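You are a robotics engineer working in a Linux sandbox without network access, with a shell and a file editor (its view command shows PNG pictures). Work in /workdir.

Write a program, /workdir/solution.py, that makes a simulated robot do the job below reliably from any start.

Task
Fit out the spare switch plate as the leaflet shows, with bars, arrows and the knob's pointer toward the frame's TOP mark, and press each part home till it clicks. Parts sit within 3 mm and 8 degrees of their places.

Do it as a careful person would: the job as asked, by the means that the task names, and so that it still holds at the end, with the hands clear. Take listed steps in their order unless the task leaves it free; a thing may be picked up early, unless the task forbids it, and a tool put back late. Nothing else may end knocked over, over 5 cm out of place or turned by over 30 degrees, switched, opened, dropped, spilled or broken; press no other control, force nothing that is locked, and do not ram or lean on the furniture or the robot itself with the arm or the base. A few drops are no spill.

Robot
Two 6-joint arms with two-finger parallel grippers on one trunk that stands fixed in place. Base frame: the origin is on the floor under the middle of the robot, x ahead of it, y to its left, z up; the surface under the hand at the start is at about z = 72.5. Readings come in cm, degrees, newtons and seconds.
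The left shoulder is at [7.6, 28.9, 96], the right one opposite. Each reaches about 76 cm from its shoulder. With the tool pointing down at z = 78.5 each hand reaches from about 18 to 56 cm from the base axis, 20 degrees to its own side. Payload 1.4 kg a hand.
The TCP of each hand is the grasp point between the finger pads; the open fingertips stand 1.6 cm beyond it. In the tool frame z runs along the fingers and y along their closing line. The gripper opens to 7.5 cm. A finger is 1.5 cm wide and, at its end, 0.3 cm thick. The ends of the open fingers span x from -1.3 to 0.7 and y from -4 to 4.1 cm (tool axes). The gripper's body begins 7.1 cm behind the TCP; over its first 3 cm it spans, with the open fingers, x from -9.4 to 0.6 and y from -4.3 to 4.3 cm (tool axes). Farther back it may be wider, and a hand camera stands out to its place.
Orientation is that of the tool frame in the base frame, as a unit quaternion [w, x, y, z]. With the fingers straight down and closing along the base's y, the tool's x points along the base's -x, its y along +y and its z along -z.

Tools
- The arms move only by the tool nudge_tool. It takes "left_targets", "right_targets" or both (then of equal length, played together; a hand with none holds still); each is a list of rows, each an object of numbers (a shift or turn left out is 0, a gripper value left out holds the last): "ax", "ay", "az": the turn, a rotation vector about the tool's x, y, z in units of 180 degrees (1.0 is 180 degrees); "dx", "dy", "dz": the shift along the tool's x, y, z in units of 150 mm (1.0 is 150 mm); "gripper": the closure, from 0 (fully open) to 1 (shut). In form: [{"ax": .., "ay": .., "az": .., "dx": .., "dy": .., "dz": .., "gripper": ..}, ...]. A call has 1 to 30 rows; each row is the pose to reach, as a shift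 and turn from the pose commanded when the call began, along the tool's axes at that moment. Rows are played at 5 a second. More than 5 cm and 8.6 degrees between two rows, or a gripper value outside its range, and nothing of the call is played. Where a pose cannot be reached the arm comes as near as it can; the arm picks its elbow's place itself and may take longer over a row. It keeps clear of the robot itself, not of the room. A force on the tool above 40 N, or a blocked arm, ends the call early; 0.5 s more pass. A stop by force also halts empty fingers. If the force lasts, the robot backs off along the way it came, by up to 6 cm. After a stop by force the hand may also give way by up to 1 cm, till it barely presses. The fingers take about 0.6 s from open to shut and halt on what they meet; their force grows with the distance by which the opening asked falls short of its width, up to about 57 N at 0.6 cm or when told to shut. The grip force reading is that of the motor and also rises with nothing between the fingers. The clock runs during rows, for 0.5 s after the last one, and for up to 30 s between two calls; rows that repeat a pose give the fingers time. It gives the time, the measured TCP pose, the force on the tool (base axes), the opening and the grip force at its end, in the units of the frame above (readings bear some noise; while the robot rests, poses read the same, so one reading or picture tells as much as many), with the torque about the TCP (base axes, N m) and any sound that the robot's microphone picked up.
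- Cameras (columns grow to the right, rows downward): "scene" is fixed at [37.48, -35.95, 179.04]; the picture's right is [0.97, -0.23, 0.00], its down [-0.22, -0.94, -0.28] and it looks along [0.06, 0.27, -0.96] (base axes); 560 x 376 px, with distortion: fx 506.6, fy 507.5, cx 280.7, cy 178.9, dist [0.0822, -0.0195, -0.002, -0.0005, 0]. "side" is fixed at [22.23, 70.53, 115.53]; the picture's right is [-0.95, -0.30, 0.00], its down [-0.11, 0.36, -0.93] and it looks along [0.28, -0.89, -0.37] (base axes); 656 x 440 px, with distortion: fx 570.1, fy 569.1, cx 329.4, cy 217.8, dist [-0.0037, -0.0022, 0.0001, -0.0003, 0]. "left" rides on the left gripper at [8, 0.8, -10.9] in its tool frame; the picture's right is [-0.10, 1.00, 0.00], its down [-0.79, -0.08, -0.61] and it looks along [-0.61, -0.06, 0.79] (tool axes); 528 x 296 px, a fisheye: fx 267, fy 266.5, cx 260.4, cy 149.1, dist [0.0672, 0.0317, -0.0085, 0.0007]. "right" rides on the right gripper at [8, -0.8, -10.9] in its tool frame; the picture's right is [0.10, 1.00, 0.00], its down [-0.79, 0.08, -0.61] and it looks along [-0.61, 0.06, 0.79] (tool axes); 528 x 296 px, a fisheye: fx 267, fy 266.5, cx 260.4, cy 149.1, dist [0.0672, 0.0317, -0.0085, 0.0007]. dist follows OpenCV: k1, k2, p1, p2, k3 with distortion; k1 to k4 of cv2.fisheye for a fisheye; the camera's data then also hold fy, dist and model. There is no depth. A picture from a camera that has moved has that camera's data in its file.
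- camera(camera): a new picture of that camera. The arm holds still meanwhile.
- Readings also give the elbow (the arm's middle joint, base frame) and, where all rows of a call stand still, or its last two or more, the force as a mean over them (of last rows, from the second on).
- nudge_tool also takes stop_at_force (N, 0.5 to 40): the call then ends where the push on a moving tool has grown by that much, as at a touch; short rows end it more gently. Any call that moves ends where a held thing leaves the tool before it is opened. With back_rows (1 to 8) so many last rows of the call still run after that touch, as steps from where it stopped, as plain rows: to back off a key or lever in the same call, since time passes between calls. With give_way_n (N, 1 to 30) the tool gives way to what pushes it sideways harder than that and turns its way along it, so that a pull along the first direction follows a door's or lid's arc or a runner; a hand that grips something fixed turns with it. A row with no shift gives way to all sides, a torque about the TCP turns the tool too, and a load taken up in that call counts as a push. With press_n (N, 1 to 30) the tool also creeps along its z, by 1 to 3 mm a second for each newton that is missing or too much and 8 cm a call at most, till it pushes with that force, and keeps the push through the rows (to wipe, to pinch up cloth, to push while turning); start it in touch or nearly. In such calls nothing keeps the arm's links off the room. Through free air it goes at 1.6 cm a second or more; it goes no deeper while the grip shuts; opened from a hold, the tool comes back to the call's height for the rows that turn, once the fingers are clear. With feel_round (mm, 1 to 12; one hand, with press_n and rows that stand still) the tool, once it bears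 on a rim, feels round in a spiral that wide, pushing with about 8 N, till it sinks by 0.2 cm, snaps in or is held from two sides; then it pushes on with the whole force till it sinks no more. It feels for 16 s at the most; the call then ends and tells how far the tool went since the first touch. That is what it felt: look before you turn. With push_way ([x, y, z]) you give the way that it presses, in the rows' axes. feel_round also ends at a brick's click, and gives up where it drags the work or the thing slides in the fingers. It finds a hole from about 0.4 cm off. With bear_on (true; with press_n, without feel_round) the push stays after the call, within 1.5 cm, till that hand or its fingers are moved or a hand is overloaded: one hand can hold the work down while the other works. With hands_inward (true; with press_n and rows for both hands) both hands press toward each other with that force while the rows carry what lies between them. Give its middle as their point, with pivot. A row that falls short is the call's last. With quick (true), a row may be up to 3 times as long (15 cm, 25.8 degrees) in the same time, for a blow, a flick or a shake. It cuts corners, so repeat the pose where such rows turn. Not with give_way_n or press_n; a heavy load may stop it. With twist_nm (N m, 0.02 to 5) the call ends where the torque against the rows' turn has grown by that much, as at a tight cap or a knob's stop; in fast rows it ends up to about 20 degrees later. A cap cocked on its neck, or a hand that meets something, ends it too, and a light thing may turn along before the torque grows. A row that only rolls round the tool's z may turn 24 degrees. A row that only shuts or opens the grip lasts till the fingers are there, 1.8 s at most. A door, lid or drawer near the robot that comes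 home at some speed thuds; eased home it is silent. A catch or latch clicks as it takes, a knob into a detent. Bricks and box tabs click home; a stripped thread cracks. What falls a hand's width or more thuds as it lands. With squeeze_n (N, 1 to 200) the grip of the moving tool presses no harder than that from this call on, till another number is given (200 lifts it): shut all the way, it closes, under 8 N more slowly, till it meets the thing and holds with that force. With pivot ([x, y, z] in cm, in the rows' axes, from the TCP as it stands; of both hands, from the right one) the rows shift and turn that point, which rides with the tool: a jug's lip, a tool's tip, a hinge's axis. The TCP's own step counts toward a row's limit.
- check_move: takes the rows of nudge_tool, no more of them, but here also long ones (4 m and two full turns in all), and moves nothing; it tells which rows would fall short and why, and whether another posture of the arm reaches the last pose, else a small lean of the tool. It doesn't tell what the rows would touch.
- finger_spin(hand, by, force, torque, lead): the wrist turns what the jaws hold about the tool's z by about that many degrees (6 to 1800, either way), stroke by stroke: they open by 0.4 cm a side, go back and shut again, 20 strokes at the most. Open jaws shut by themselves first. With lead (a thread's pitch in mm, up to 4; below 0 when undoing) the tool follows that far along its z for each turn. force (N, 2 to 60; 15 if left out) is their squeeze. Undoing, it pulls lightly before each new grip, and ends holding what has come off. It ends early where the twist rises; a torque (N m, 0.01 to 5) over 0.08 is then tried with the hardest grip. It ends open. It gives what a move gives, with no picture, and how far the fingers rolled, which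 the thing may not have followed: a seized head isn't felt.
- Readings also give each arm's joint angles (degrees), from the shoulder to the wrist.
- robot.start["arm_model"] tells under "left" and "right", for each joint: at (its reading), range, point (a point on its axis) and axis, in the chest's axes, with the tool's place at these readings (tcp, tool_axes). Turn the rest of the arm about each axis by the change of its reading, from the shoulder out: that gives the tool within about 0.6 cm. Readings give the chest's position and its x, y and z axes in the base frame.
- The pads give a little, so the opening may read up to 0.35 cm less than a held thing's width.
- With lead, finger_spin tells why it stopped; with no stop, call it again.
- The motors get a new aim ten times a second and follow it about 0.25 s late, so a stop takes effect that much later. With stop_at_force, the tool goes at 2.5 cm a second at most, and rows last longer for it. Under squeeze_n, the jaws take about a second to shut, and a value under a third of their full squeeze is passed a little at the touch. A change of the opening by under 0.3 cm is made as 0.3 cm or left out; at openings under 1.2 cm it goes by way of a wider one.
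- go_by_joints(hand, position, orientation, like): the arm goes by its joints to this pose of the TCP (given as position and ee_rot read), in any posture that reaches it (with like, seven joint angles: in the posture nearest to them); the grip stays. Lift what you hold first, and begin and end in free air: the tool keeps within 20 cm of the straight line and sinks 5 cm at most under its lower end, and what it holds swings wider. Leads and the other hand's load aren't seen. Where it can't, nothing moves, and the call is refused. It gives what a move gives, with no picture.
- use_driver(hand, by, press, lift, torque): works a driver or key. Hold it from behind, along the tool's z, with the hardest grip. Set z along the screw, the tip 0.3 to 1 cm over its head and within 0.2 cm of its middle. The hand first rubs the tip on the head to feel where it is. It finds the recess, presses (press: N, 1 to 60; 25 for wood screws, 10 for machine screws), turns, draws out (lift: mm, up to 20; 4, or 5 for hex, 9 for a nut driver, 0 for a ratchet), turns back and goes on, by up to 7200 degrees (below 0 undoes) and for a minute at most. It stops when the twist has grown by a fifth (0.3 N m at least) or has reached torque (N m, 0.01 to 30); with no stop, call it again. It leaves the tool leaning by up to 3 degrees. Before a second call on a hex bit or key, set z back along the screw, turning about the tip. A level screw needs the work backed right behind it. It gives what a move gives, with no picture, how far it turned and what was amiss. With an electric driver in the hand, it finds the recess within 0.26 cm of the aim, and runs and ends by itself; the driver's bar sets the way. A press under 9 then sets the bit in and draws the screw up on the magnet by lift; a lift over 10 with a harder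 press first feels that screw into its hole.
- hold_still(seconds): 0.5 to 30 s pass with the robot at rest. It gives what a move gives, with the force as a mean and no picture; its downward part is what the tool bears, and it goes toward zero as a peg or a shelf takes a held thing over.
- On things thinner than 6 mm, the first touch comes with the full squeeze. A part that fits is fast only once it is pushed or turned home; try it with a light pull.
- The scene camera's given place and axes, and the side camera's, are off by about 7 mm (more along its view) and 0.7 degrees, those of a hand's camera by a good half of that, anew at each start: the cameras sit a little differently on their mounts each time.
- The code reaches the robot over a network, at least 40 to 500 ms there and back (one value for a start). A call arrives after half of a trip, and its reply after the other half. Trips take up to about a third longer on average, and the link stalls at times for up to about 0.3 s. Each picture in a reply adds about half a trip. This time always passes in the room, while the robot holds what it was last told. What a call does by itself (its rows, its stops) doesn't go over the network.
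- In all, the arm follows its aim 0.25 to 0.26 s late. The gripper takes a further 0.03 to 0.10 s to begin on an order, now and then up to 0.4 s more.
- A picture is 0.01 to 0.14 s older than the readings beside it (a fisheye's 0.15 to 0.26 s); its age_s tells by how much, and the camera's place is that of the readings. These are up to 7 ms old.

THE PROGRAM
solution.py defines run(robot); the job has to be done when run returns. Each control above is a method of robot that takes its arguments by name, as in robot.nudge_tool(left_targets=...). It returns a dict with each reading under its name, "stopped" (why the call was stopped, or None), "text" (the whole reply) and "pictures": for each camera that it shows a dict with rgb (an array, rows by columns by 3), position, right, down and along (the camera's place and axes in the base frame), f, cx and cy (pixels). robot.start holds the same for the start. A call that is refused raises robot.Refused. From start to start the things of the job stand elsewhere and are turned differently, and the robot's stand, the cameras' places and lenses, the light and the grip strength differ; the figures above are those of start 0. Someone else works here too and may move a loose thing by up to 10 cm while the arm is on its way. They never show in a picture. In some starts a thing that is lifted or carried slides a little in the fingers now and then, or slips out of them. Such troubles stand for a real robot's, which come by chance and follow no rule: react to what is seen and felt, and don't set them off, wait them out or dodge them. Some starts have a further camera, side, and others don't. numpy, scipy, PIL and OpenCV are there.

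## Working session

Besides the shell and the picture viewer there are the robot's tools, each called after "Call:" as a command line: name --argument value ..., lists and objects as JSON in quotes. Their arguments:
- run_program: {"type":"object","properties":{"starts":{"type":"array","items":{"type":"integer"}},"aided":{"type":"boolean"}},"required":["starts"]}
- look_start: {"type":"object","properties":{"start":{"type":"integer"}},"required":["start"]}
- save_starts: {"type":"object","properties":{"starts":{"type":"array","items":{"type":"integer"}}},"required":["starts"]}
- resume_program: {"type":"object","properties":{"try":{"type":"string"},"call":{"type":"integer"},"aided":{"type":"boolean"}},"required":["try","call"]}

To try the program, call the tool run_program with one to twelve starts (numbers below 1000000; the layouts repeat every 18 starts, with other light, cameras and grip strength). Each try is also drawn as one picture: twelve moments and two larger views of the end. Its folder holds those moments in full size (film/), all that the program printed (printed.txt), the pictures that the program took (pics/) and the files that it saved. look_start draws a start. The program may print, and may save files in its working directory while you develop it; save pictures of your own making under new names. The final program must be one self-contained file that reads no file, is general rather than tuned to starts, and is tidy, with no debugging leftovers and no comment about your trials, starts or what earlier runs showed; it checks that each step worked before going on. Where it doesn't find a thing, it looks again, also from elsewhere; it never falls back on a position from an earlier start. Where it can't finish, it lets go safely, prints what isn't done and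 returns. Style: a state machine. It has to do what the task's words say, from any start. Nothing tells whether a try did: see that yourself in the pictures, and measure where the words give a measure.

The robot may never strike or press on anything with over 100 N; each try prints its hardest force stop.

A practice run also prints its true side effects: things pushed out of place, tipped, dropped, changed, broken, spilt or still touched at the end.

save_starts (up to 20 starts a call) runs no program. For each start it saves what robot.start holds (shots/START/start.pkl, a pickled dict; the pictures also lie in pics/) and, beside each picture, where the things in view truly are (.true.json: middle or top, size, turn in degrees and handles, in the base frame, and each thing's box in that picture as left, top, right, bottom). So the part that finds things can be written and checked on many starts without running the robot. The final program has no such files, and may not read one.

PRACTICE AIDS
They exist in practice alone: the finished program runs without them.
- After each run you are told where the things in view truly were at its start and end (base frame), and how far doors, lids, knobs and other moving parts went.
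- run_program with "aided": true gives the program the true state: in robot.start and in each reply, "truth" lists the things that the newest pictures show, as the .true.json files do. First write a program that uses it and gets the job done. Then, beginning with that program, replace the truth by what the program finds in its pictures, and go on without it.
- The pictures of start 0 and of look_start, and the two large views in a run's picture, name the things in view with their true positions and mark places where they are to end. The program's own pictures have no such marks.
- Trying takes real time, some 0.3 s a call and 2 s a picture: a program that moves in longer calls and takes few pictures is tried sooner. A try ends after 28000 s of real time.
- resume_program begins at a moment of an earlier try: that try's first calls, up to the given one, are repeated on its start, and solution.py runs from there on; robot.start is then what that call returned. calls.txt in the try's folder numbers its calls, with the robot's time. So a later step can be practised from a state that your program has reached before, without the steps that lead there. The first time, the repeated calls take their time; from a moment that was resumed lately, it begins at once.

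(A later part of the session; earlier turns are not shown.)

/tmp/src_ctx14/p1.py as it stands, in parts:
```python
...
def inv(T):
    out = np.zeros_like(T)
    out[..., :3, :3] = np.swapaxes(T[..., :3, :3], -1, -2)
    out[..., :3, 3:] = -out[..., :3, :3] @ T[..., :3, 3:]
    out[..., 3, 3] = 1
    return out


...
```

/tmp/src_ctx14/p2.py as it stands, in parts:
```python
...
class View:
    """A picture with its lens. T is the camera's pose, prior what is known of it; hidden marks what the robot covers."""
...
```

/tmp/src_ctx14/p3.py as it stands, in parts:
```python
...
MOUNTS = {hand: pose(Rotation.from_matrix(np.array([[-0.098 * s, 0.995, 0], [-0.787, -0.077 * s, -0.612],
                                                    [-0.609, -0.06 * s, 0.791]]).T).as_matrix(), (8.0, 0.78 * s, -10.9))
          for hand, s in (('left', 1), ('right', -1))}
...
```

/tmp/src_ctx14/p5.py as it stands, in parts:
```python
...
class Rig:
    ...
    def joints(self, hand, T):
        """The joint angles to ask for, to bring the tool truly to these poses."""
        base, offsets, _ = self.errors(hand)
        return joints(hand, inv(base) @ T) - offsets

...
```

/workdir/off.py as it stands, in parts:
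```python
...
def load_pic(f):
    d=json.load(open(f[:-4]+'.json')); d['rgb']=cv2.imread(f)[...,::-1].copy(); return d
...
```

```bash
cd /workdir && cat src/p5b.py; cat x/rec.py; cat x/e8.py; cat build.sh
```

```text
# ---------------------------------------------------------------- grips and plans

def thinned(points, cell):
    return points[np.unique((points / cell).round(), axis=0, return_index=True)[1]]


class Relief:
    """The heights of the things on the table, on a fine grid."""
    CORNER, CELL, SIZE = np.array([10.0, -70.0]), 0.1, np.array([760, 1400])
    TIPS = np.vstack([FINGER.corners, thinned(FINGER.edge[FINGER.edge[:, 2] > -2.5], 0.7),
                      thinned(FINGER.edge[FINGER.edge[:, 2] < -2.5], 2)])
    BULK = np.vstack([HAND.corners, thinned(np.vstack([HAND.edge, HAND.spots]), 2.5)])
    BULK = BULK[BULK[:, 2] > -15]

    def __init__(self, bodies):
        self.heights, self.maps = np.full(self.SIZE, TABLE, np.float32), {}
        solids = [xf(T, corners) for shape, T in bodies for corners, _ in shape.solids]
        for corners in sorted(solids, key=lambda solid: solid[:, 2].max()):
            cells = ((corners[:, :2] - self.CORNER) / self.CELL).round().astype(np.int32)
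            cv2.fillConvexPoly(self.heights, cv2.convexHull(cells[:, ::-1].copy()), corners[:, 2].max())

    def under(self, points, margin):
        """The greatest height within a margin round each point."""
        if margin not in self.maps:
            self.maps[margin] = cv2.dilate(self.heights, np.ones((2 * round(margin / self.CELL) + 1,) * 2, np.uint8))
        i, j = np.moveaxis(np.clip((points[..., :2] - self.CORNER) / self.CELL + 0.5, 0, self.SIZE - 1).astype(int), -1, 0)
        return self.maps[margin][i, j]

    def gap(self, points, margin):
        return (points[..., 2] - self.under(points, margin)).min(-1)

    def tool_gap(self, tools, openings, margin, extra=1.0):
        """How far the gripper could sink from each of these poses. Its body keeps a wider margin than the fingers."""
        gaps = [self.gap(xf(tools, self.BULK), margin + extra)]
        for s in (1, -1):
            finger = tools.copy()
            finger[:, :3, 3] += tools[:, :3, 1] * np.reshape(openings, (-1, 1)) * s / 2
            gaps.append(self.gap(xf(finger, self.TIPS * (1, s, 1)), margin))
        return np.min(gaps, axis=0)

    def free_spots(self, count=3):
        """Places near the robot with room round them, the best first."""
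        room = cv2.distanceTransform((self.heights < TABLE + 0.2).astype(np.uint8), cv2.DIST_L2, 3) * self.CELL
        spots = np.mgrid[29:47:1.0, -36:37:1.0].reshape(2, -1).T
        worth = np.minimum(room[tuple(((spots - self.CORNER) / self.CELL).astype(int).T)], 9)
        worth -= 0.1 * np.abs(spots[:, 1]) + 0.15 * np.abs(spots[:, 0] - 35)
        chosen = []
        for _ in range(count):
            chosen.append(spots[worth.argmax()])
            worth[np.linalg.norm(spots - chosen[-1], axis=1) < 12] = -np.inf
        return np.c_[chosen, np.full(count, TABLE)]


Handle = collections.namedtuple('Handle', 'closing width points bites cost')
Pick = collections.namedtuple('Pick', 'hand tool grip width')
Drag = collections.namedtuple('Drag', 'hand tool way force')
X, Y, Z = np.eye(3)
RIM = (BODY + FACE) / 2
ROLLS = np.arange(-180, 180, 7.5)
SIDES = (1, -1)


def round_handles(width, z, bites, cost):
    return [Handle(turn('z', angle)[:3, 0], width, [(0, 0, z)], bites, cost) for angle in range(0, 180, 15)]


def rail_handle(side, lean):
    """A pinch of the cover's long rail so shallow that the inner finger stays above the modules."""
    closing = np.array([0, side * np.cos(np.radians(lean)), -np.sin(np.radians(lean))])
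    width = closing @ (0, side * 2.12, -0.6)
    return Handle(closing, width, [(x, side * 2.33, 0.6) + closing * width / 2 for x in (-3.5, -1.2, 0, 1.2, 3.5)],
                  (0.35 + 0.005 * lean,), 0.03 * abs(lean - 10))


def across(z, bite, cost, offsets=(0,)):
    return Handle(Z, z, [(x, y, z / 2) for x in (-0.25, 0.25) for y in offsets], (bite,), cost)


NARROW = [Handle(Y, 4.47, [(x, 0, RIM) for x in (-0.35, 0, 0.35)], (0.5, 0.9), 0), Handle(X, 2.16, [(0, 0, RIM)], (0.8,), 0.3),
          Handle(Y, 3.76, [(0, 0, 0.7)], (0.7,), 0.5), Handle(Y, 3.76, [(x, 0, 0.4) for x in (-0.4, 0.4)], (0.3,), 2.5)]
WIDE = [Handle(Y, 4.47, [(x, 0, RIM) for x in (-1, 0, 1)], (0.8,), 0),
        Handle(X, 4.41, [(0, y, RIM) for y in (-1, 0, 1)], (0.8,), 0.1),
        Handle(Y, 3.76, [(0, 0, 0.7)], (0.7,), 0.5), Handle(X, 4.02, [(0, 0, 0.7)], (0.7,), 0.5)]
HANDLES = {
    'socket': WIDE, 'regulator': WIDE,
    'switch': NARROW + [across(BOSS, 0.6, 0.5), across(BOSS, 0.3, 2.5, (-1.2, 1.2))],
    'blank': NARROW + [across(FACE, 0.6, 0.5), across(FACE, 0.3, 2.5, (-1.2, 1.2))],
    'cover': [rail_handle(side, lean) for side in (1, -1) for lean in (0, 8, 16, 24, 32)],
    'rocker': [Handle(Y, 4.4, [(0, 0, 0.5)], (0.15, 0.3), 0),
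               Handle(X, 2.1, [(0, y, 0.5) for y in (-1.3, 0, 1.3)], (0.15, 0.3), 0.5)],
    'guard': [Handle(Y, 0.52, [(0, 0, 1.55)], (0.2, 0.4), 0)] + round_handles(4.0, 0.8, (0.45,), 1.0),
    'knob': round_handles(2.36, 0.9, (0.45,), 0) + round_handles(2.36, 1.15, (0.25,), 2) + [across(1.48, 0.7, 0.5)],
}


class Grips:
    """Ways to hold a thing: tool poses in its axes, with widths and costs. Along a row they roll about the closing line."""

    def __init__(self, poses, widths, costs):
        self.poses = np.array(poses)
        self.widths, self.costs = [np.broadcast_to(np.reshape(values, (len(poses), -1)), self.poses.shape[:2])
                                   for values in (widths, costs)]


@functools.lru_cache(None)
def grips_of(name):
    shape, rows = SHAPES[name], []
    for closing, width, points, bites, cost in HANDLES[kind(name)]:
        for point, bite, sign in itertools.product(points, bites, (1, -1)):
            poses = pose(align(Y, sign * closing), point) @ turn('y', ROLLS) @ shift(-0.05, 0, bite - TIP)
            skin = np.vstack([Relief.BULK] + [(Relief.TIPS + (0, width / 2 + 0.1, 0)) * (1, s, 1) for s in (1, -1)])
            clear = shape.depth(xf(poses, skin).reshape(-1, 3)).reshape(len(poses), -1).min(1) > 0
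            off_centre = np.linalg.norm(np.subtract(point, np.mean(points, axis=0)))
            rows.append((poses, width, np.where(clear, cost + 0.2 * off_centre + 0.5 * (max(bites) - bite), np.inf)))
    return Grips(*zip(*rows))


def leaning(costs):
    """Costs of setting down, where a thing may be let go at a slant from which it falls onto its foot."""
    return np.min([np.roll(costs, k, axis=-1) + 0.3 * k * k for k in range(-2, 3)], axis=0)


def pitch_of(tools):
    """By how many degrees the camera's side of the tool hangs down; the more, the flatter its view."""
    return np.degrees(np.arcsin(np.clip(-tools[..., 2, 0], 0, 1)))


class Plan:
    """The cheapest way of a part to its seat, by way of set-downs on the table where it needs them.

    It shuns the hands and tool poses with which a step has failed.
    """
    MOVE, LAST_RESORT, PLAY = 3.0, 25.0, 1.3

    def __init__(self, rig, name, things, shunned):
        self.rig, self.name, self.shape, self.grips, self.shunned = rig, name, SHAPES[name], grips_of(name), shunned
        self.around = Relief([(SHAPES[other], T) for other, T in things.items() if other != name])
        self.raised = Relief([(SHAPES[other], shift(z=0.3) @ T) for other, T in things.items() if other != name])
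        self.bare, self.seat = Relief([]), seat_of(name, things)
        rests = (self.shape.rests[:, None] @ self.shape.twins).reshape(-1, 4, 4)
        rests = rests[np.sort(np.unique(rests[:, 2].round(2) + 0.0, axis=0, return_index=True)[1])]
        rests = rests[:1] if name == 'cover' else rests
        yaws = turn('z', np.arange(0, 360, 30))
        stops = (pose(p=self.around.free_spots())[:, None, None] @ yaws[:, None] @ rests).reshape(-1, 4, 4)
        self.stops = stops[self.around.gap(xf(stops, self.shape.edge), 1.0) > -0.1]
        seating = self.MOVE + self.seating(self.grips).min((1, 2))
        self.onward = seating
        efforts = self.efforts(self.stops, self.grips, self.around)
        setting = leaning(efforts)
        for _ in range(3):
            self.to_go = (efforts + self.grips.costs + self.onward[:, None]).min((0, 2, 3))
            self.onward = np.minimum(seating, self.MOVE + (setting + self.to_go[:, None, None]).min(1, initial=np.inf))
        if name == 'cover' and 'rest' in things:
            self.stops = np.concatenate([self.stops, things['rest'] @ shift(z=SUPPORTS['rest']) @ self.shape.twins])
            self.to_go = np.r_[self.to_go, self.LAST_RESORT, self.LAST_RESORT]
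        self.everything = Relief([(SHAPES[other], T) for other, T in things.items()])

    def efforts(self, places, grips, relief, play=PLAY, margin=0.3, least=0.12):
        """For each hand, place of the part and grip: what it costs to be there, infinite where the hand cannot."""
        if len(places) * grips.widths.size > 50000:
            halves = np.array_split(places, 2)
            return np.concatenate([self.efforts(half, grips, relief, play, margin, least) for half in halves], 1)
        tools = places[:, None, None] @ grips.poses
        costs = np.full((len(SHOULDERS),) + tools.shape[:3], np.inf)
        index = np.argwhere((tools[..., 2, 2] < -0.55) & np.isfinite(grips.costs))
        tools, widths = tools[tuple(index.T)], grips.widths[tuple(index.T[1:])]
        q = np.array([self.rig.joints(hand, tools) for hand in SHOULDERS])
        keep = (leeway(q).max(0) > 3) & clear_of_stand(tools)
        index, tools, q = index[keep], tools[keep], q[:, keep]
        gap, slack = relief.tool_gap(tools, np.minimum(widths[keep] + play, 7.5), margin), leeway(q)
        tilt = np.degrees(np.arccos(np.minimum(-tools[:, 2, 2], 1)))
        cost = (tilt / 35) ** 2 + (pitch_of(tools) / 40) ** 2 + 3 * np.maximum(0.45 - gap, 0)
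        cost = cost + np.maximum(14 - slack, 0) ** 2 / 60 + np.maximum(40 - q[..., 2], 0) ** 2 / 18
        for hand, tool in self.shunned:
            distance, alike = np.linalg.norm((tools - tool)[:, :3, 3], axis=1), (tools * tool)[:, :3, :3].sum((1, 2)) > 2.9
            cost[list(SHOULDERS).index(hand)] += 0.5 * (distance < 8) + 1.5 * (alike & (distance < 4))
        costs[(slice(None), *index.T)] = np.where((slack > 3) & (gap > least), cost, np.inf)
        return costs

    def seating(self, grips, least=0.02):
        """The costs of seating the part, for each hand, side that it comes from, turn that leaves it alike, and grip."""
        fit, twins, small = FITS[self.name], self.shape.twins, self.name in CAPS
        entries = [self.seat @ shift(z=-1.5 if small else -1.0) @ way_in(self.name, side)[0][0] @ twins for side in SIDES]
        costs = np.stack([self.efforts(entry, grips, self.around, 0, 0, least) for entry in entries], 1)
        costs += self.efforts(self.seat @ shift(z=fit.low) @ twins, grips, self.around, 0.4, 0, least)[:, None]
        tools = twins[:, None, None] @ grips.poses
        costs += (np.maximum(pitch_of(tools) - 18, 0) / (5 if small else 14)) ** 2
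        if self.name == 'guard':
            costs[:, SIDES.index(1)] += 3  # from the other side, its one thick pin dips in first
        if self.name == 'cover':
            costs = np.where(np.multiply.outer(SIDES, (tools @ shift(z=TIP))[..., 1, 3]) < 0, costs, np.inf)
        return costs

    def first_grip(self, T):
        """The best Pick of the part where it lies, or None. It may meet the part askew, for the fingers turn it as they shut;
        but less so if it is large, or sits on something.
        """
        swivels = np.outer([0, 1, -1, 2, -2], [0, 0, 0, 0, 0, 0.2])
        stretches = RANDOM.normal(size=(300, 6)) * [0.15, 0.15, 0.15, 0.05, 0.05, 0.25]
        pivot = shift(*xf(T, self.shape.centre))
        stiffness = max(self.shape.radius / 5, 1 if self.shape.bottom(T) < TABLE + 0.4 else 4)
        for twists in (swivels, stretches):
            places = pivot @ twist(twists) @ inv(pivot) @ T
            costs = self.efforts(places, self.grips, self.everything) + self.grips.costs + self.onward[:, None]
            costs += np.linalg.norm(twists * [4, 4, 4, 20, 20, 10], axis=1)[:, None, None] * stiffness
            h, k, m, a = np.unravel_index(costs.argmin(), costs.shape)
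            if np.isfinite(costs.min()):
                grip = self.grips.poses[m, a]
                return Pick(list(SHOULDERS)[h], places[k] @ grip, grip, self.grips.widths[m, a])
        return None

    def hooks(self, hand, T, force):
        """Poses of the shut fingers behind an edge or a step of the part, the ways in which they can draw it, and their costs.

        Fingers that bear down with some force hold even behind a low step; those that are only held at a height need a high one.
        """
        corners, middle = xf(T, self.shape.corners), xf(T, self.shape.centre)
        heading, tilt, roll, beyond = RANDOM.uniform((-40, -20, -115, -2.5), (40, 62, 115, 1.6), (200000, 4)).T
        heading += np.degrees(np.arctan2(*(middle - SHOULDERS[hand])[1::-1]))
        aside = RANDOM.normal(0, 70, len(heading))
        ways = -turn('z', heading + aside)[:, :3, 0]
        tips = middle - ways * (((middle - corners) @ ways.T).max(0) + beyond)[:, None]
        tools = pose(p=tips) @ turn('z', heading) @ turn('y', -tilt) @ DOWN @ turn('z', roll) @ shift(z=-TIP)
        near = np.flatnonzero(leeway(self.rig.joints(hand, tools)) > 0)[:12000]
        tools, costs, alone = tools[near], (tilt[near] / 45) ** 2 + np.abs(aside[near]) / 20, Relief([(self.shape, T)])
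        room = self.raised.tool_gap(tools, 0, 0.3, 0.3) - 0.2
        spare = np.maximum(room - alone.tool_gap(tools, 0, 0, 0.5), 0)
        tools[:, 2, 3] -= room - spare
        tips, axes = xf(tools, TIP * UP), tools[:, :3, 2]
        touches = tips + 0.8 * axes * (corners[:, 2].max() - tips[:, 2:]) / axes[:, 2:]
        ways = unit((middle - touches) * (1, 1, 0))
        close, far = [alone.tool_gap(pose(p=ways * ahead) @ tools, 0, 0, 0.5) for ahead in (0.3, 1.5)]
        depth, slack = np.minimum(close, spare) - far, leeway(self.rig.joints(hand, tools))
        costs += (1.5 if force else 4) / np.clip(depth, 0.1, 1.2) + np.maximum(12 - slack, 0) ** 2 / 30
        good = (slack > 2) & ((depth > 0.18) & (tips[:, 2] - spare < TABLE + 1.2) if force else (depth > 0.55) & (spare == 0))
        good[good] = self.keeps_off(tools[good], force)
        return tools[good], ways[good], costs[good]

    def keeps_off(self, tools, force):
        """Whether the shut gripper keeps off the other things; if it bears down, also when it slips down to the table."""
        fall = np.minimum(self.bare.tool_gap(tools, 0, 0, 0), 1.8) - 0.01 if force else 0
        return self.raised.tool_gap(tools, 0, 0.3, 0.3) > fall

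    def drag(self, T):
        """The best Drag, by which shut fingers hook the part and draw it to a better place, or None.

        The part soon rolls off the fingers' narrow edge, so with that they go only a short stretch at a time.
        """
        outline, middle = xf(T, thinned(self.shape.edge, 0.3)), xf(T, self.shape.centre)
        shifts = np.array([turn('z', angle)[:3, 0] * length for angle in range(0, 360, 10) for length in (3, 5, 8, 12, 17, 24)])
        steps = np.linspace(0, 1, 17)[:, None, None] * shifts
        free = (self.around.gap(outline + steps[3:, :, None], 0.4) > -0.1).all(0)
        free &= middle[0] + shifts[:, 0] < max(middle[0] + 0.1, 60)
        if not free.any():
            return None
        shifts, steps, best = shifts[free], steps[:, free], (np.inf, None)
        taking = [self.efforts(pose(p=shifts) @ about(middle, rot(angle * UP)) @ T, self.grips, self.around)
                  for angle in (0, 0.5, 1)]
        inward = shifts[:, None] - np.arange(0, 15)[:, None] * X
        penned = (self.around.gap(outline + inward[:, :, None], 0.4) < -0.1).any(1)
        taking = np.minimum((taking + self.grips.costs + self.onward[:, None]).min((1, 3, 4)), 40 + 15 * penned).mean(0)
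        for (hand, shoulder), force in itertools.product(SHOULDERS.items(), (3, 0)):
            tools, ways, costs = self.hooks(hand, T, force)
            skews = np.degrees(np.arccos(np.clip(ways @ unit(shifts).T, -1, 1)))
            costs = np.where(skews < 25, costs[:, None] + (skews / 10) ** 2, np.inf)
            costs += taking + 0.3 * np.linalg.norm(shifts, axis=1) + 0.15 * np.linalg.norm(middle + shifts - shoulder, axis=1)
            for k in np.argsort(costs.min(0, initial=np.inf)):
                tried = np.array([j for j in np.argsort(costs[:, k])[:200] if costs[j, k] < best[0]], int)
                poses = pose(p=steps[:, k, None]) @ tools[tried]
                safe = self.keeps_off(poses.reshape(-1, 4, 4), force).reshape(poses.shape[:2])
                for j in tried[(safe & clear_of_stand(poses) & (leeway(self.rig.joints(hand, poses)) > 2)).all(0)][:1]:
                    broadside = abs(tools[j, :3, 1] @ unit(shifts[k])) > 0.55
                    share = 1 if broadside else min(1, 6 / np.linalg.norm(shifts[k]))
                    best = costs[j, k], Drag(hand, tools[j], share * shifts[k], force)
        return best[1]

    def destination(self, hand, grip, width, bonus):
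        """The poses that take the part in this grip into its seat, which has a bonus; else one pose on the table; or none."""
        h, rolls, fit = list(SHOULDERS).index(hand), np.arange(-2, 3), FITS[self.name]
        seating = self.seating(Grips([[grip]], width, 0), fit.low - fit.caught)[h, :, :, 0, 0]
        rolled = grip @ shift(z=TIP - 0.6) @ turn('y', 7.5 * rolls) @ shift(z=0.6 - TIP)
        setting = self.efforts(self.stops, Grips([rolled], width, 0), self.around, least=-0.4)[h, :, 0]
        setting += 0.3 * rolls ** 2 + np.minimum(self.to_go, 50)[:, None]
        if seating.min() - bonus < setting.min(initial=np.inf):
            side, twin = np.unravel_index(seating.argmin(), seating.shape)
            return self.seat @ way_in(self.name, SIDES[side])[0] @ self.shape.twins[twin]
        if np.isfinite(setting.min(initial=np.inf)):
            k, a = np.unravel_index(setting.argmin(), setting.shape)
            T = self.stops[k] @ rolled[a] @ inv(grip)
            return [shift(z=self.shape.bottom(self.stops[k]) - self.shape.bottom(T)) @ T]
        return []

import pickle, time, os
np.set_printoptions(precision=2,suppress=True,linewidth=200)
S6=np.array([1,1,1,57.3,57.3,57.3])
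def flush():
    rc=[l for l in LOG if l[0]=='recheck']
    if rc: print('    recheck',' '.join(f'{l[1]}:{l[2]}/{l[3]}' for l in sorted(rc,key=lambda l:l[2])[:4]))
    for l in LOG:
        if l[0]!='recheck': print('   ',*l)
    LOG.clear()
def say(*a): flush(); print(*a)
class Recorder:
    """dev only"""
    def __init__(s,robot): s.r=robot; s.start=robot.start; s.Refused=robot.Refused; s.n=0; s.log=[]; s.t=robot.start['t']
    def __getattr__(s,n):
        def call(**kw):
            r=getattr(s.r,n)(**kw); s.n+=1; s.log.append((n,kw,{k:v for k,v in r.items() if k!='pictures'})); s.t=r.get('t',s.t)
            odd={k:v for k,v in r.items() if k not in('t','pictures','text','stopped') and not k.startswith(('left_','right_','chest')) and 'joints allow' not in k and k!='stops so far'}
            if odd and n!='camera': LOG.append(('ODD',s.n,odd))
            return r
        return call
    def save(s): pickle.dump(s.log,open('rec.pkl','wb'))
def bright(img): return (np.clip(img[...,::-1]/255*1.4,0,1)**.75*255).astype(np.uint8)
def overlay(view,items,scale=2):
    im=cv2.resize(bright(view.image),None,fx=scale,fy=scale,interpolation=cv2.INTER_CUBIC); scene=[(s,inv(view.T)@T) for s,T in items]
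    for i,(sh,T) in enumerate(scene):
        idx,n=visible_edges(view,scene,i,.3)
        for u in view.project(xf(T,sh.edge[idx])): cv2.circle(im,tuple(np.round(((u+.5)*scale-.5)*8).astype(int)),5,(0,255,0) if i==0 else (0,0,255),-1,cv2.LINE_AA,3)
    return im
_refine=Bench.refine
def refine(s,arm,view,bodies,*a,**k):
    g=_refine(s,arm,view,bodies,*a,**k); cv2.imwrite(f'o{s.robot.n:04d}.jpg',overlay(view,[(b.shape,b.T) for b in bodies])[:470,150:900]); return g
Bench.refine=refine
_hv=Bench.hand_view
def hand_view(s,arm): s.last=_hv(s,arm); return s.last
Bench.hand_view=hand_view
_mh=Bench.measure_held
def measure_held(s):
    try: return _mh(s)
    finally: cv2.imwrite(f'o{s.robot.n:04d}.jpg',overlay(s.last,[(SHAPES[s.held.name],s.held.arm.tool@s.held.T)])[:470,150:900])
Bench.measure_held=measure_held
def keep(job,state):
    b=job.bench; h=b.held and (b.held.arm.hand,)+tuple(b.held[1:]); os.makedirs('st',exist_ok=True)
    pickle.dump(dict(things=b.things,seated=b.seated,tc=b.table_colours,se=b.scene_error,rig=b.rig.__dict__,held=h,aims={k:a.aim for k,a in b.arms.items()},n=b.robot.n,state=state,
        name=job.name,arm=job.arm and job.arm.hand,way=job.way,counts=job.counts,shunned=[tuple(p) for p in job.shunned]),open(f'st/{b.robot.n}.pkl','wb'))
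def restore(job,path):
    d=pickle.load(open(path,'rb')); b=job.bench; b.things.update(d['things']); b.seated,b.table_colours,b.scene_error=d['seated'],d['tc'],d['se']; b.rig.__dict__.update(d['rig'])
    h=d['held']; b.held=h and Held(b.arms[h[0]],*h[1:]); b.robot.n=d['n']
    for k,a in b.arms.items(): a.aim=d['aims'][k]
    job.name,job.arm,job.way,job.counts,job.shunned=d['name'],b.arms.get(d['arm']),d['way'],d['counts'],[p[:2] for p in d['shunned']]
    if job.name and h: job.plan=Plan(b.rig,job.name,b.things,job.shunned)
    return getattr(job,d['state'])
def werr(A,B):
    """B relative to A in world axes"""
    return np.r_[B[:3,3]-A[:3,3],np.degrees(rotvec(B[:3,:3]@A[:3,:3].T))]
class Stop(Exception): pass
CFG={}
def traced(name):
    f=getattr(Job,name)
    def g(s):
        say(f'[{s.bench.robot.n} t={s.bench.robot.t:.0f} cpu={time.process_time():.0f}] {s.name} {name}'); keep(s,name)
        if name=='recover':
            CFG['troubles']=CFG.get('troubles',99)-1
            if CFG['troubles']<0: raise Stop
        if (s.name,name)==CFG.get('until') or s.counts[name]>CFG.get('repeat',99): raise Stop
        try: return f(s)
        finally: flush()
    g.__name__=name; setattr(Job,name,g)
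for _n in [n for n in vars(Job) if n[0]!='_' and callable(getattr(Job,n)) and getattr(Job,n).__code__.co_argcount==1 and n not in ('offset','lies_on_table','misplaced','clicked') and not isinstance(vars(Job)[n],property)]: traced(_n)
import builtins,re
LINES=[]
AB=dict(calibrate='CAL',choose='',survey='sv',sweep='SWEEP',look='lk',grasp='gr',fetch='FETCH',nudge='NUDGE',carry='ca',set_down='sd',gauge='ga',insert='in',press='pr',check='ck',recover='RECOVER',finish='FIN')
def summary(lines,every=False):
    out=[]; cur=None; line=''
    plain=lambda line: re.fullmatch(r' (sv lk gr ca( sd lk gr ca)?( ga)? in pr \* ck|CAL.0.)',line.split(':',1)[1])
    for l in lines:
        m=re.match(r'\[(\d+) t=(\d+) cpu=(\d+)\] (.*) (\w+)$',l)
        if m:
            n,t,cpu,name,st=m.groups()
            if st=='choose': continue
            if name!=cur:
                if line and (every or not plain(line)): out.append(line)
                cur=name; line=f'{name} @{n}:'
            a=AB.get(st,st); line+=' '+a+(f'({n})' if a.isupper() or line.split().count(a)>=1+(st in('look','grasp','carry')) else '')
        elif l.startswith('    ODD'): line+=' *' if "'snap'" in l else '' if 'left the tool' in l else ' {'+l.strip()[4:70]+'}'
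        elif not l.startswith(' '): line+=' <'+l.strip().replace('; the commanded pose is now the measured one','')[:90]+'>'
    return '\n'.join(out+[line])
def run(robot):
    global print
    print=lambda *a: LINES.append(' '.join(map(str,a)))
    robot=Recorder(robot); job=Job(robot)
    try: job.run(restore(job,'/workdir/runs/%s/st/%d.pkl'%CFG['resume']) if 'resume' in CFG else job.calibrate)
    except Stop: say('STOPPED')
    finally: flush(); robot.save(); open('log.txt','w').write('\n'.join(LINES)+'\n'); builtins.print(summary(LINES))

def pair(b):
    rs=np.random.default_rng(1); best=None
    for _ in range(60000):
        ql=np.array([-20,30,80,0,0,0])+rs.uniform(-1,1,6)*[40,40,50,70,70,100]
        if leeway(ql)<10: continue
        K=b.rig.tool('left',ql)@b.held.T; p=K[:3,3]
        if not(35<p[0]<55 and 90<p[2]<105 and -10<p[1]<12) or K[2,2]>0.4: continue
        z=K[:3,2]; C=pose(align(UP,z),p-9.5*z)@turn('z',rs.uniform(0,360))@turn('x',-20)
        Tr=C@inv(b.rig.errors('right')[2]); qr=b.rig.joints('right',Tr)
        Tl=b.rig.tool('left',ql); G=np.vstack([xf(T,s.edge) for s,T in gripper(Tr,7.5)])
        if leeway(qr)<8 or G[:,2].min()<83 or G[:,0].min()<20: continue
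        d=min(s.depth(xf(inv(T),G)).min() for s,T in gripper(Tl,2.4)); 
        if best is None or d>best[0]: best=(d,ql,qr,Tr,z)
    return best
def run(robot):
    robot=Recorder(robot); job=Job(robot); b=job.bench; L,R=b.arms['left'],b.arms['right']
    for n in list(LEAFLET):
        if n not in('regulator','knob'): del LEAFLET[n]
    CFG['until']=('knob','gauge')
    try:
        try: job.run(job.calibrate)
        except Stop: pass
        CFG.clear(); assert job.arm is L; q0=L.aim
        d,ql,qr,Tr,z=pair(b); say(d,ql,qr)
        L.line(shift(z=8)@L.aimed); b.go(L,ql)
        b.go(R,b.rig.joints('right',pose(p=-6*z)@Tr),7.5); b.picture('right'); R.line(Tr,step=1); R.grip(7.5); b.picture('right')
        R.line(pose(p=-1.5*z)@Tr@shift(y=3)); R.grip(7.5); b.picture('right')
        R.line(pose(p=-8*z)@Tr); b.park(R)
        job.arm=L; job.set_out(True); b.measure_held(); job.gauge(); flush()
        seat=seat_of('knob',b.things)
        for dx,dy in ((0,0),(0,0),(0,0),(0,0)):
            job.hover(seat@shift(dx,dy,1.5)); L.settle(seat@shift(dx,dy,1.5)@inv(b.held.T),.08); job.height()
            L.line(seat@shift(dx,dy,0)@inv(b.held.T),step=.3); job.height()
            L.line(seat@shift(dx,dy,0)@inv(b.held.T),shake=1.2); job.height()
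            L.line(seat@shift(dx,dy,-1.5)@inv(b.held.T),shake=1.2,step=.5); h=job.height()
            LOG[:]=[l for l in LOG if l[0] not in('watch','bearing')]; say('try',robot.n)
            L.line(seat@shift(dx,dy,2.5)@inv(b.held.T),step=.8)
    finally: flush(); robot.save()
#!/bin/bash
# build.sh [extra files]: solution.py = src/p*.py + extras
cd /workdir; cat $(ls src/p*.py | LC_ALL=C sort) "$@" > solution.py; python3 -m py_compile solution.py && wc -l solution.py
```

```bash
cd /workdir && cat > t58.py <<'E'
import sys,glob,cv2,numpy as np
r,a,b=sys.argv[1],int(sys.argv[2]),int(sys.argv[3])
fs=[f for f in sorted(glob.glob(f'runs/{r}/pics/*.png'),key=lambda f:int(f.split('/')[-1].split('_')[0])) if a<=int(f.split('/')[-1].split('_')[0])<=b and 'scene' not in f]
t=[cv2.putText((255*(cv2.imread(f)[:220,100:430]/255.)**0.7).astype(np.uint8),f.split('/')[-1][:-4],(5,15),0,.5,(0,255,255)) for f in fs]
t+= [t[0]*0]*(-len(t)%6)
cv2.imwrite('v/k.jpg',np.vstack([np.hstack(t[k:k+6]) for k in range(0,len(t),6)])); print(len(fs))
E
python3 t58.py 044_start111 835 1010
```

```text
31
```

View /workdir/v/k.jpg

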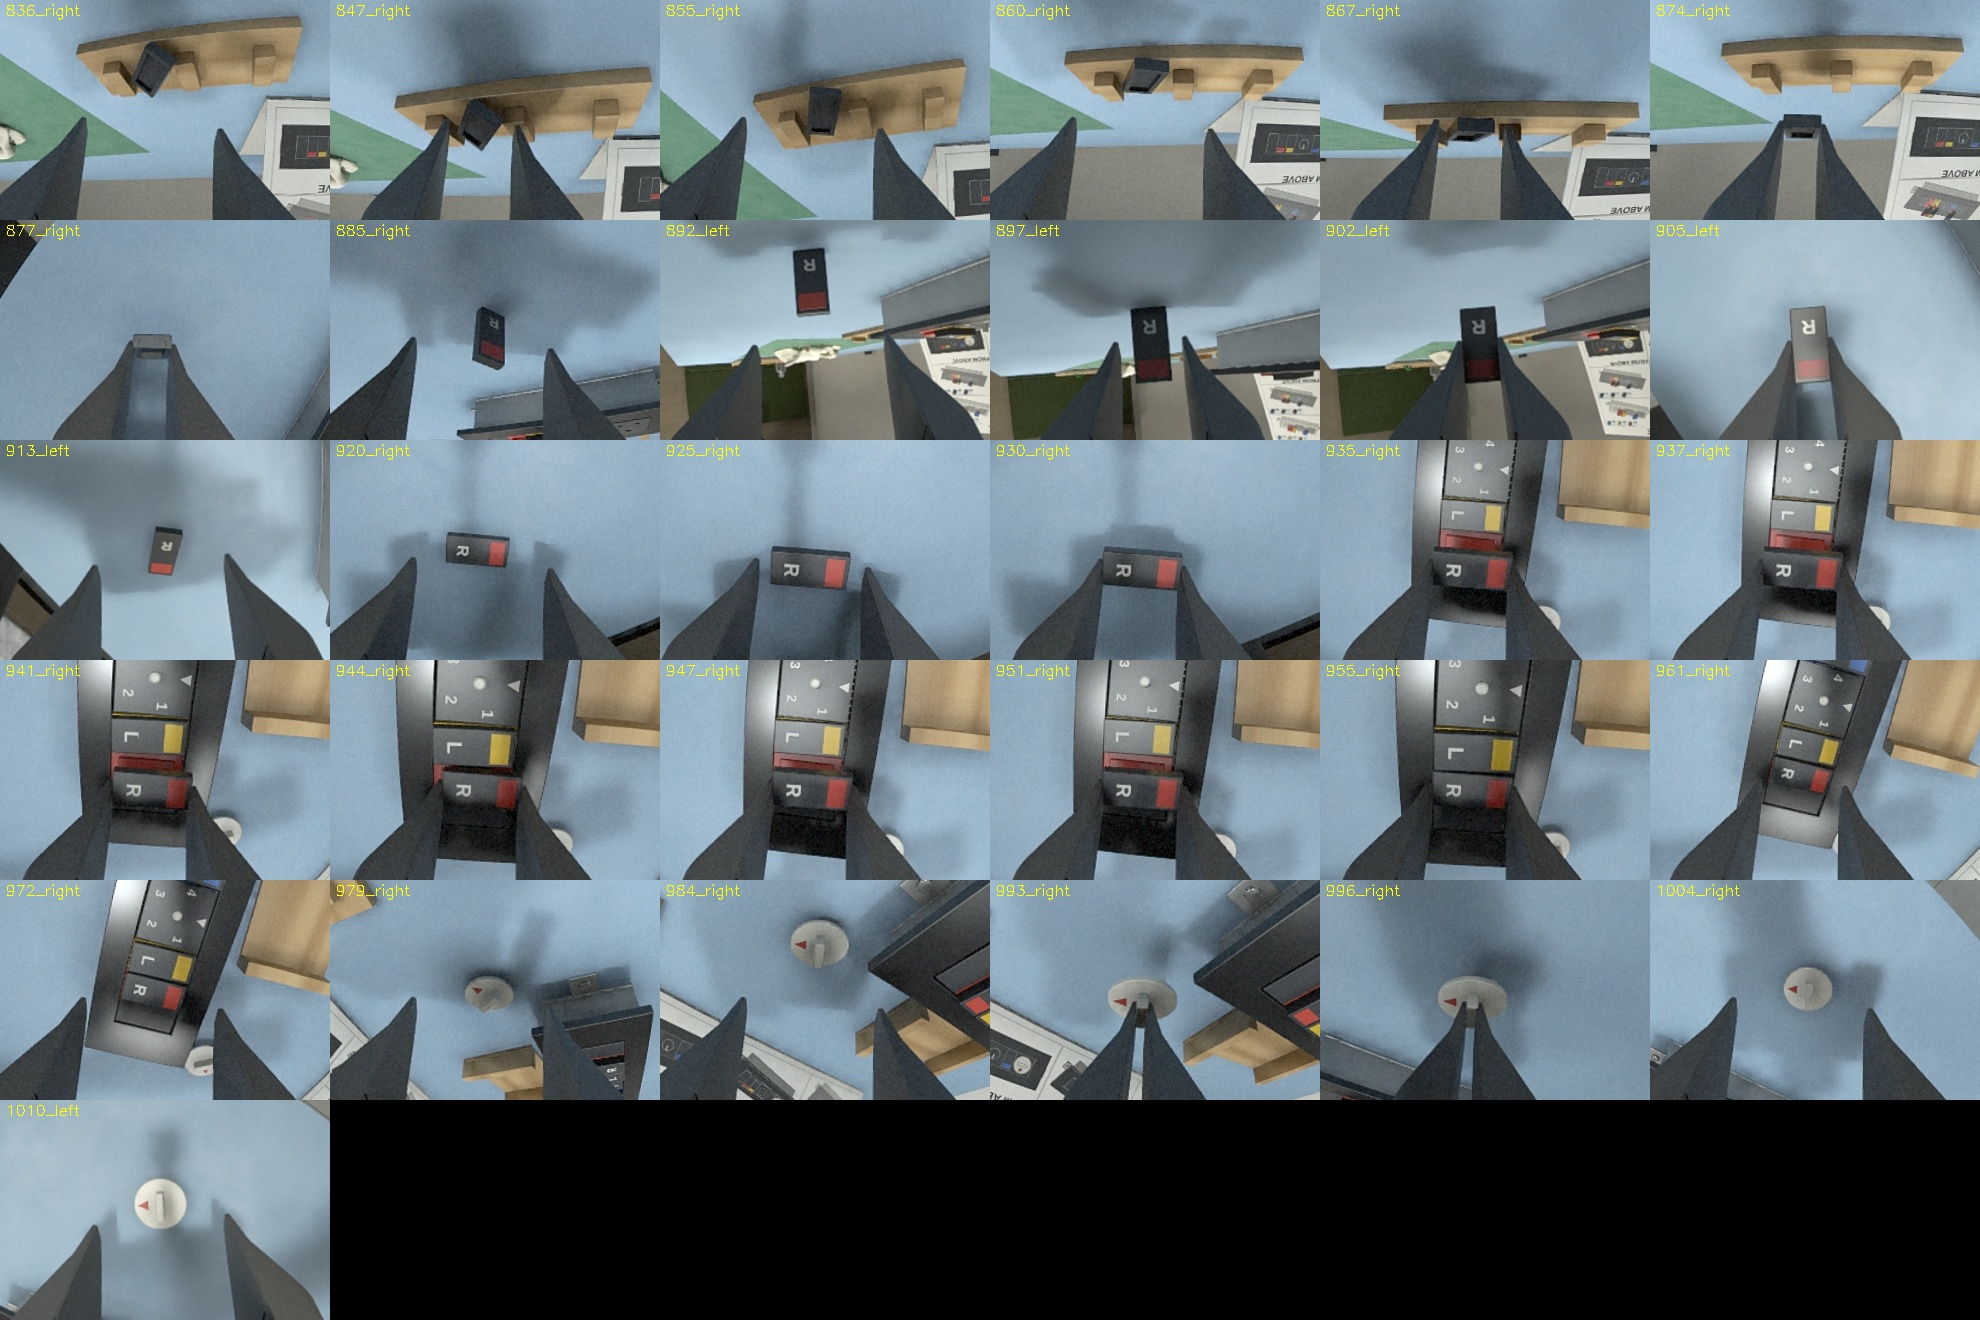

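```bash
cd /workdir && python3 t58.py 044_start111 690 835
```

```text
25
```

View /workdir/v/k.jpg

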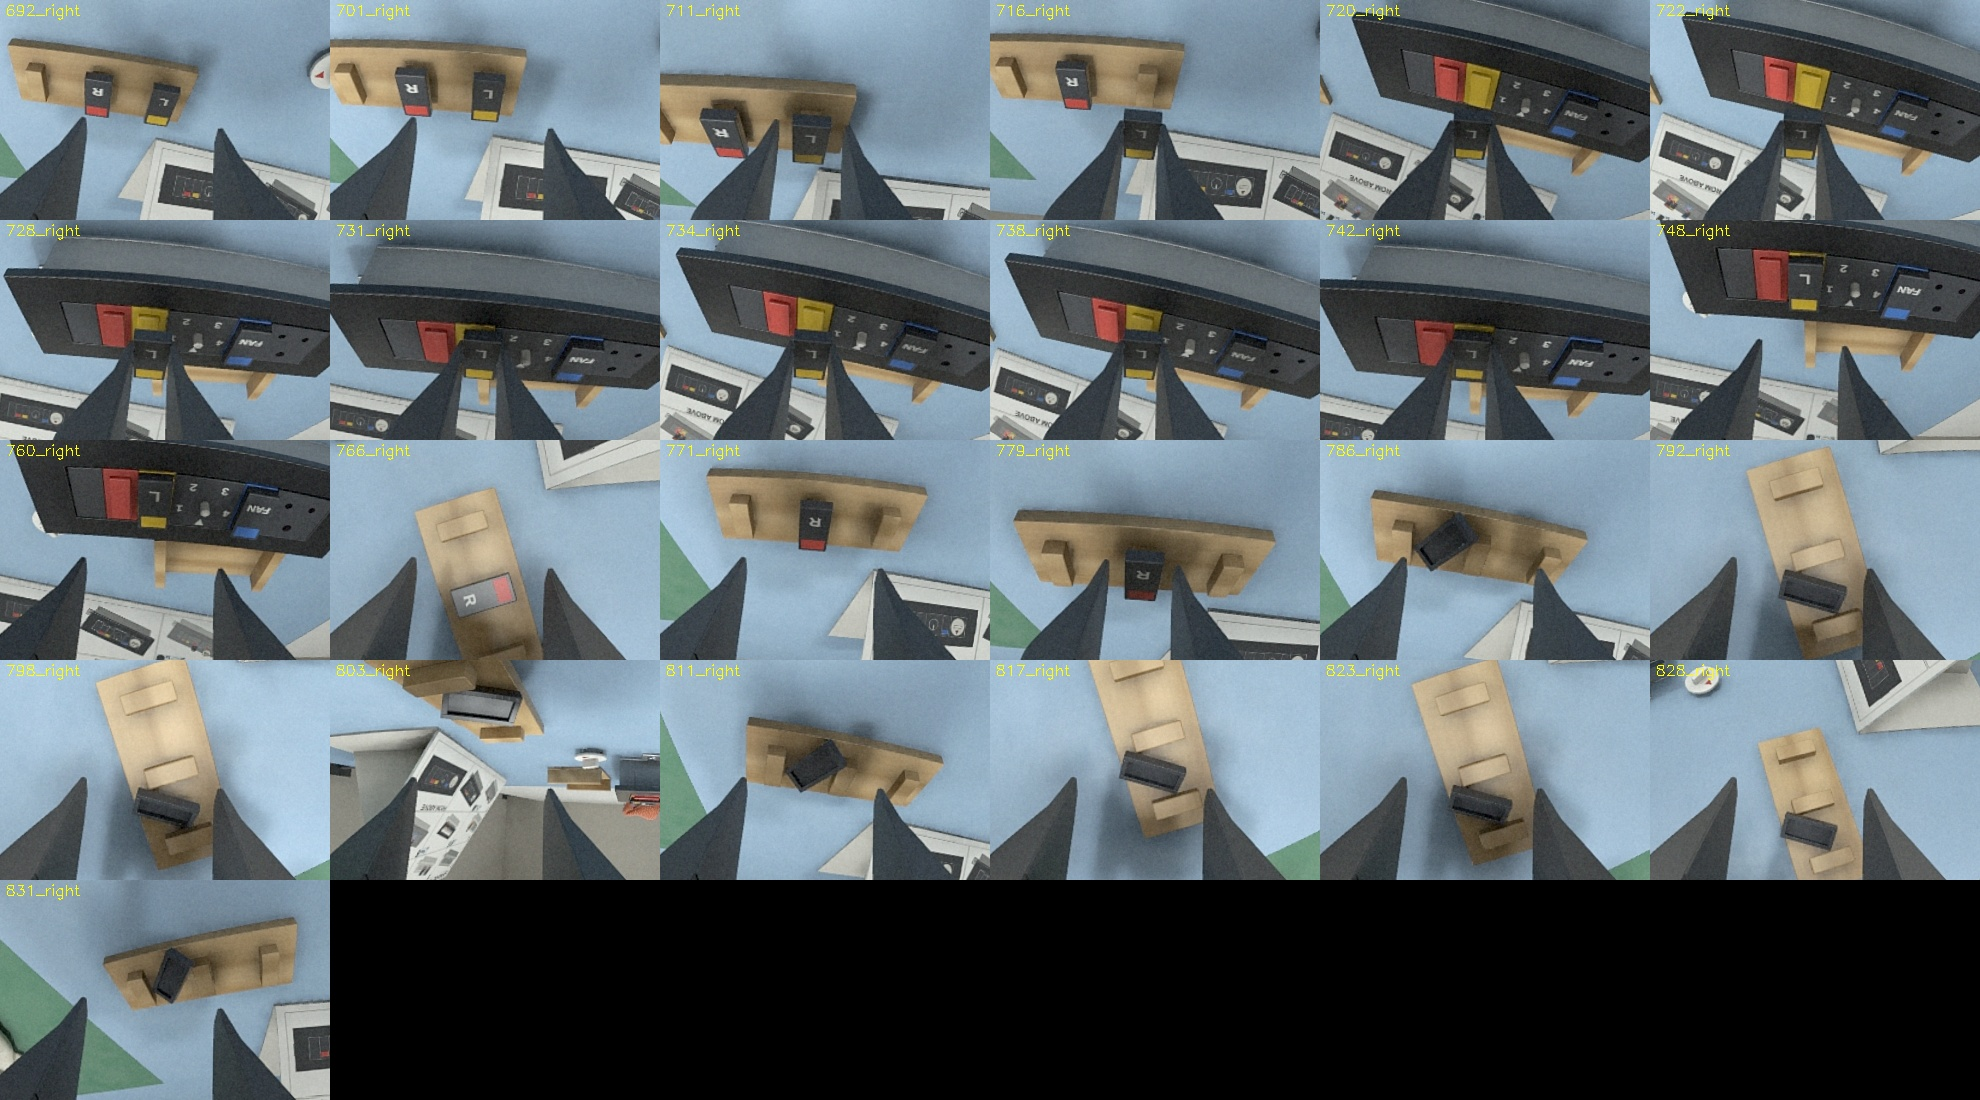

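```bash
cd /workdir && python3 t58.py 044_start164 960 1110; ls runs/044_start111/pics | grep -n png | sort -t: -k2 -n | awk -F: '{print $2}' | grep -n . | grep -E ":(77|78)[0-9]_"; grep -c camera runs/044_start111/calls.txt; ls runs/044_start111/pics/*.png | wc -l
```

```text
29
152:771_right.png
153:779_right.png
154:783_scene.png
155:786_right.png
156:789_scene.png
233
237
```

View /workdir/v/k.jpg

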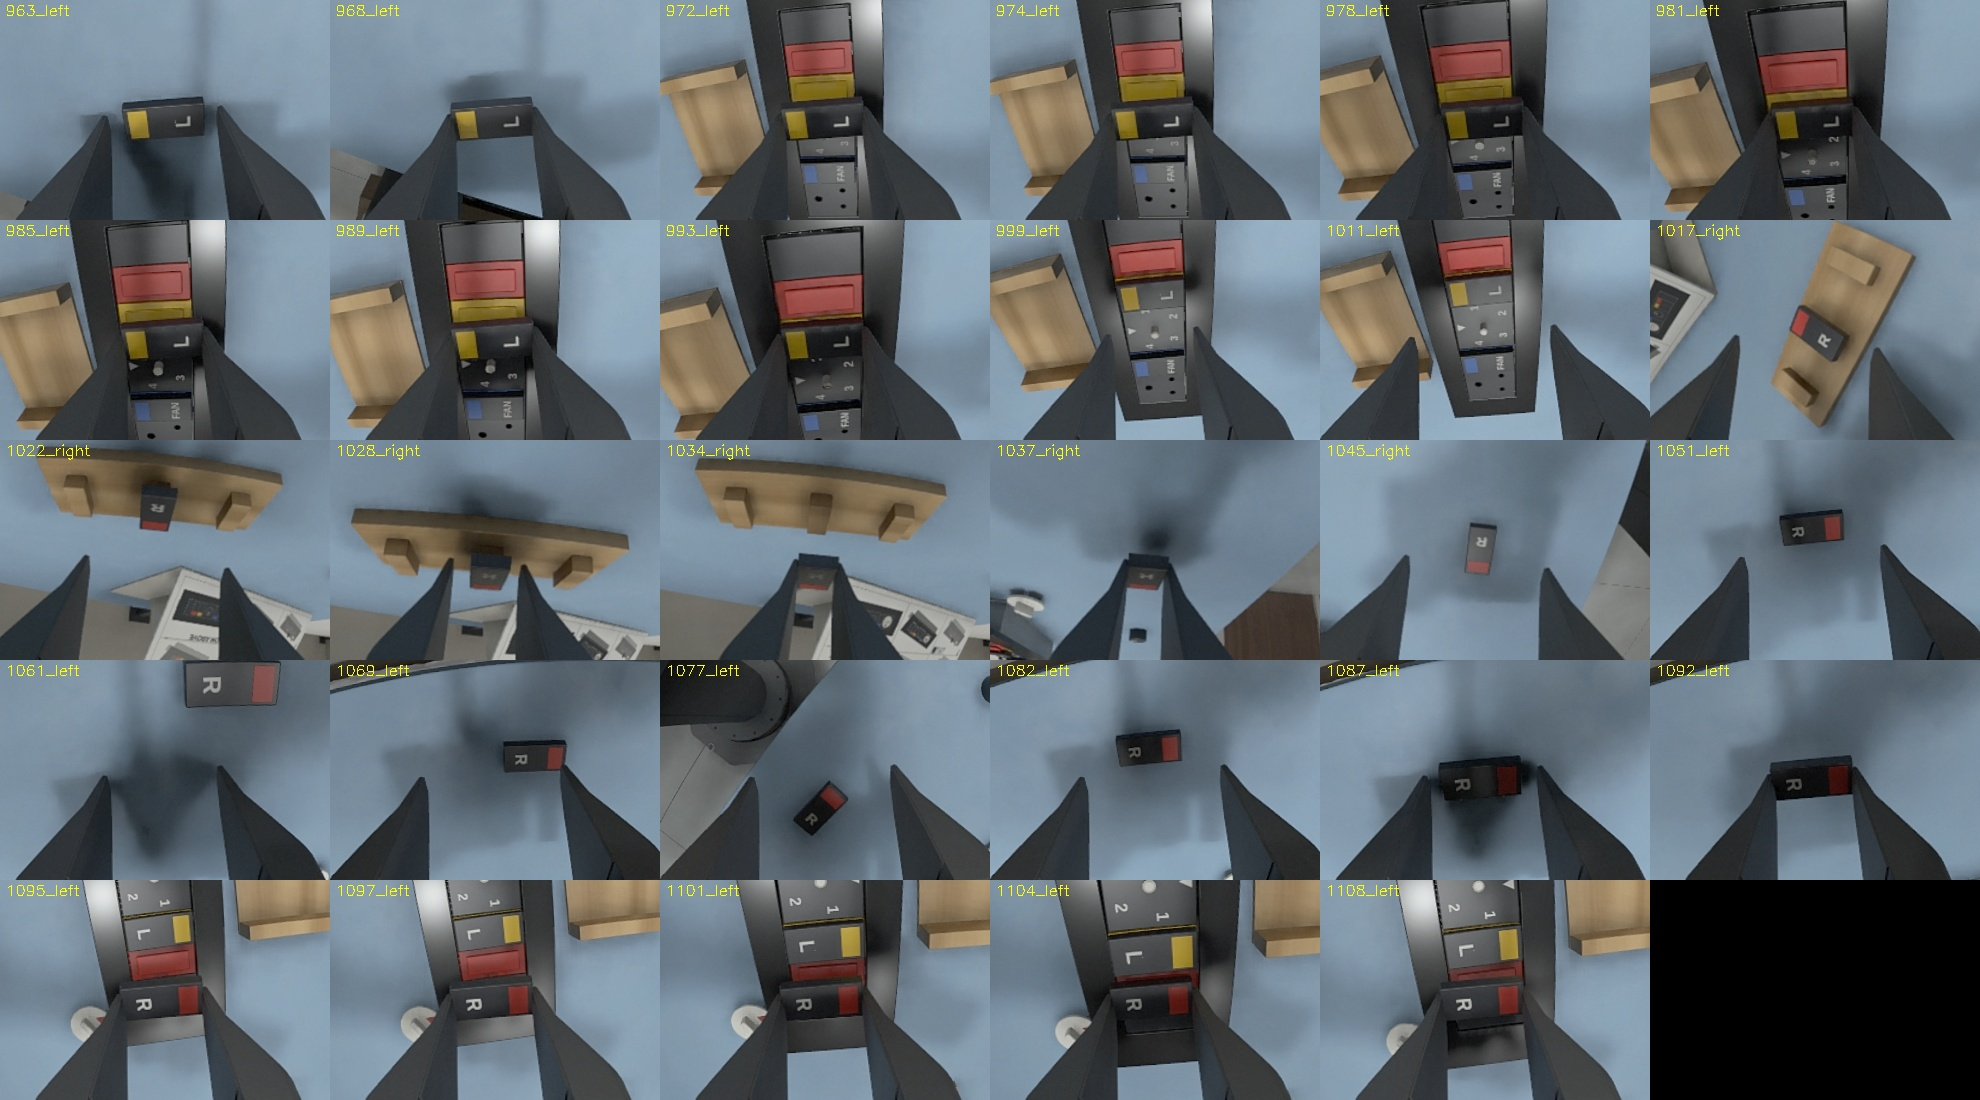

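```bash
cd /workdir && n=$(grep -n camera runs/044_start111/calls.txt | sed -n 149p | cut -d: -f1); sed -n "$((n-8)),$((n+6))p" runs/044_start111/calls.txt; python3 - <<'E'
exec(open('/workdir/off.py').read())
for f in ('771_right','779_right'):
    v=View(load_pic(f'/workdir/runs/044_start111/pics/{f}.png')); T=v.T@inv(MOUNTS['right']); print(f,T[:3,3],joints('right',T))
E
cat ed.py
```

```text
718 1294.4 s camera
719 1296.6 s nudge_tool
720 1300.9 s nudge_tool
721 1302.2 s hold_still
722 1306.1 s nudge_tool
723 1307.4 s hold_still
724 1308.6 s hold_still
725 1309.8 s hold_still
726 1310.0 s camera
727 1311.2 s nudge_tool
728 1312.9 s nudge_tool
729 1314.2 s hold_still
730 1314.4 s camera
731 1316.2 s nudge_tool
732 1317.5 s hold_still
771_right [ 63.91 -29.39  80.92] [ 0.62 68.51 37.75 48.83 -1.56  5.73]
779_right [ 64.15 -29.44  76.52] [ 0.5  72.44 39.92 42.99 -1.29  5.67]
def sub(f,a,b,n=1):
    f='/workdir/src/'+f+'.py'; s=open(f).read(); assert s.count(a)>=1,(f,a); open(f,'w').write(s.replace(a,b) if n==0 else s.replace(a,b,n))
def swap(f,a,b,new):
    """replace from the start of a up to (not including) b"""
    f='/workdir/src/'+f+'.py'; s=open(f).read(); i=s.index(a); j=s.index(b,i+1) if b else len(s); open(f,'w').write(s[:i]+new+s[j:])
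```

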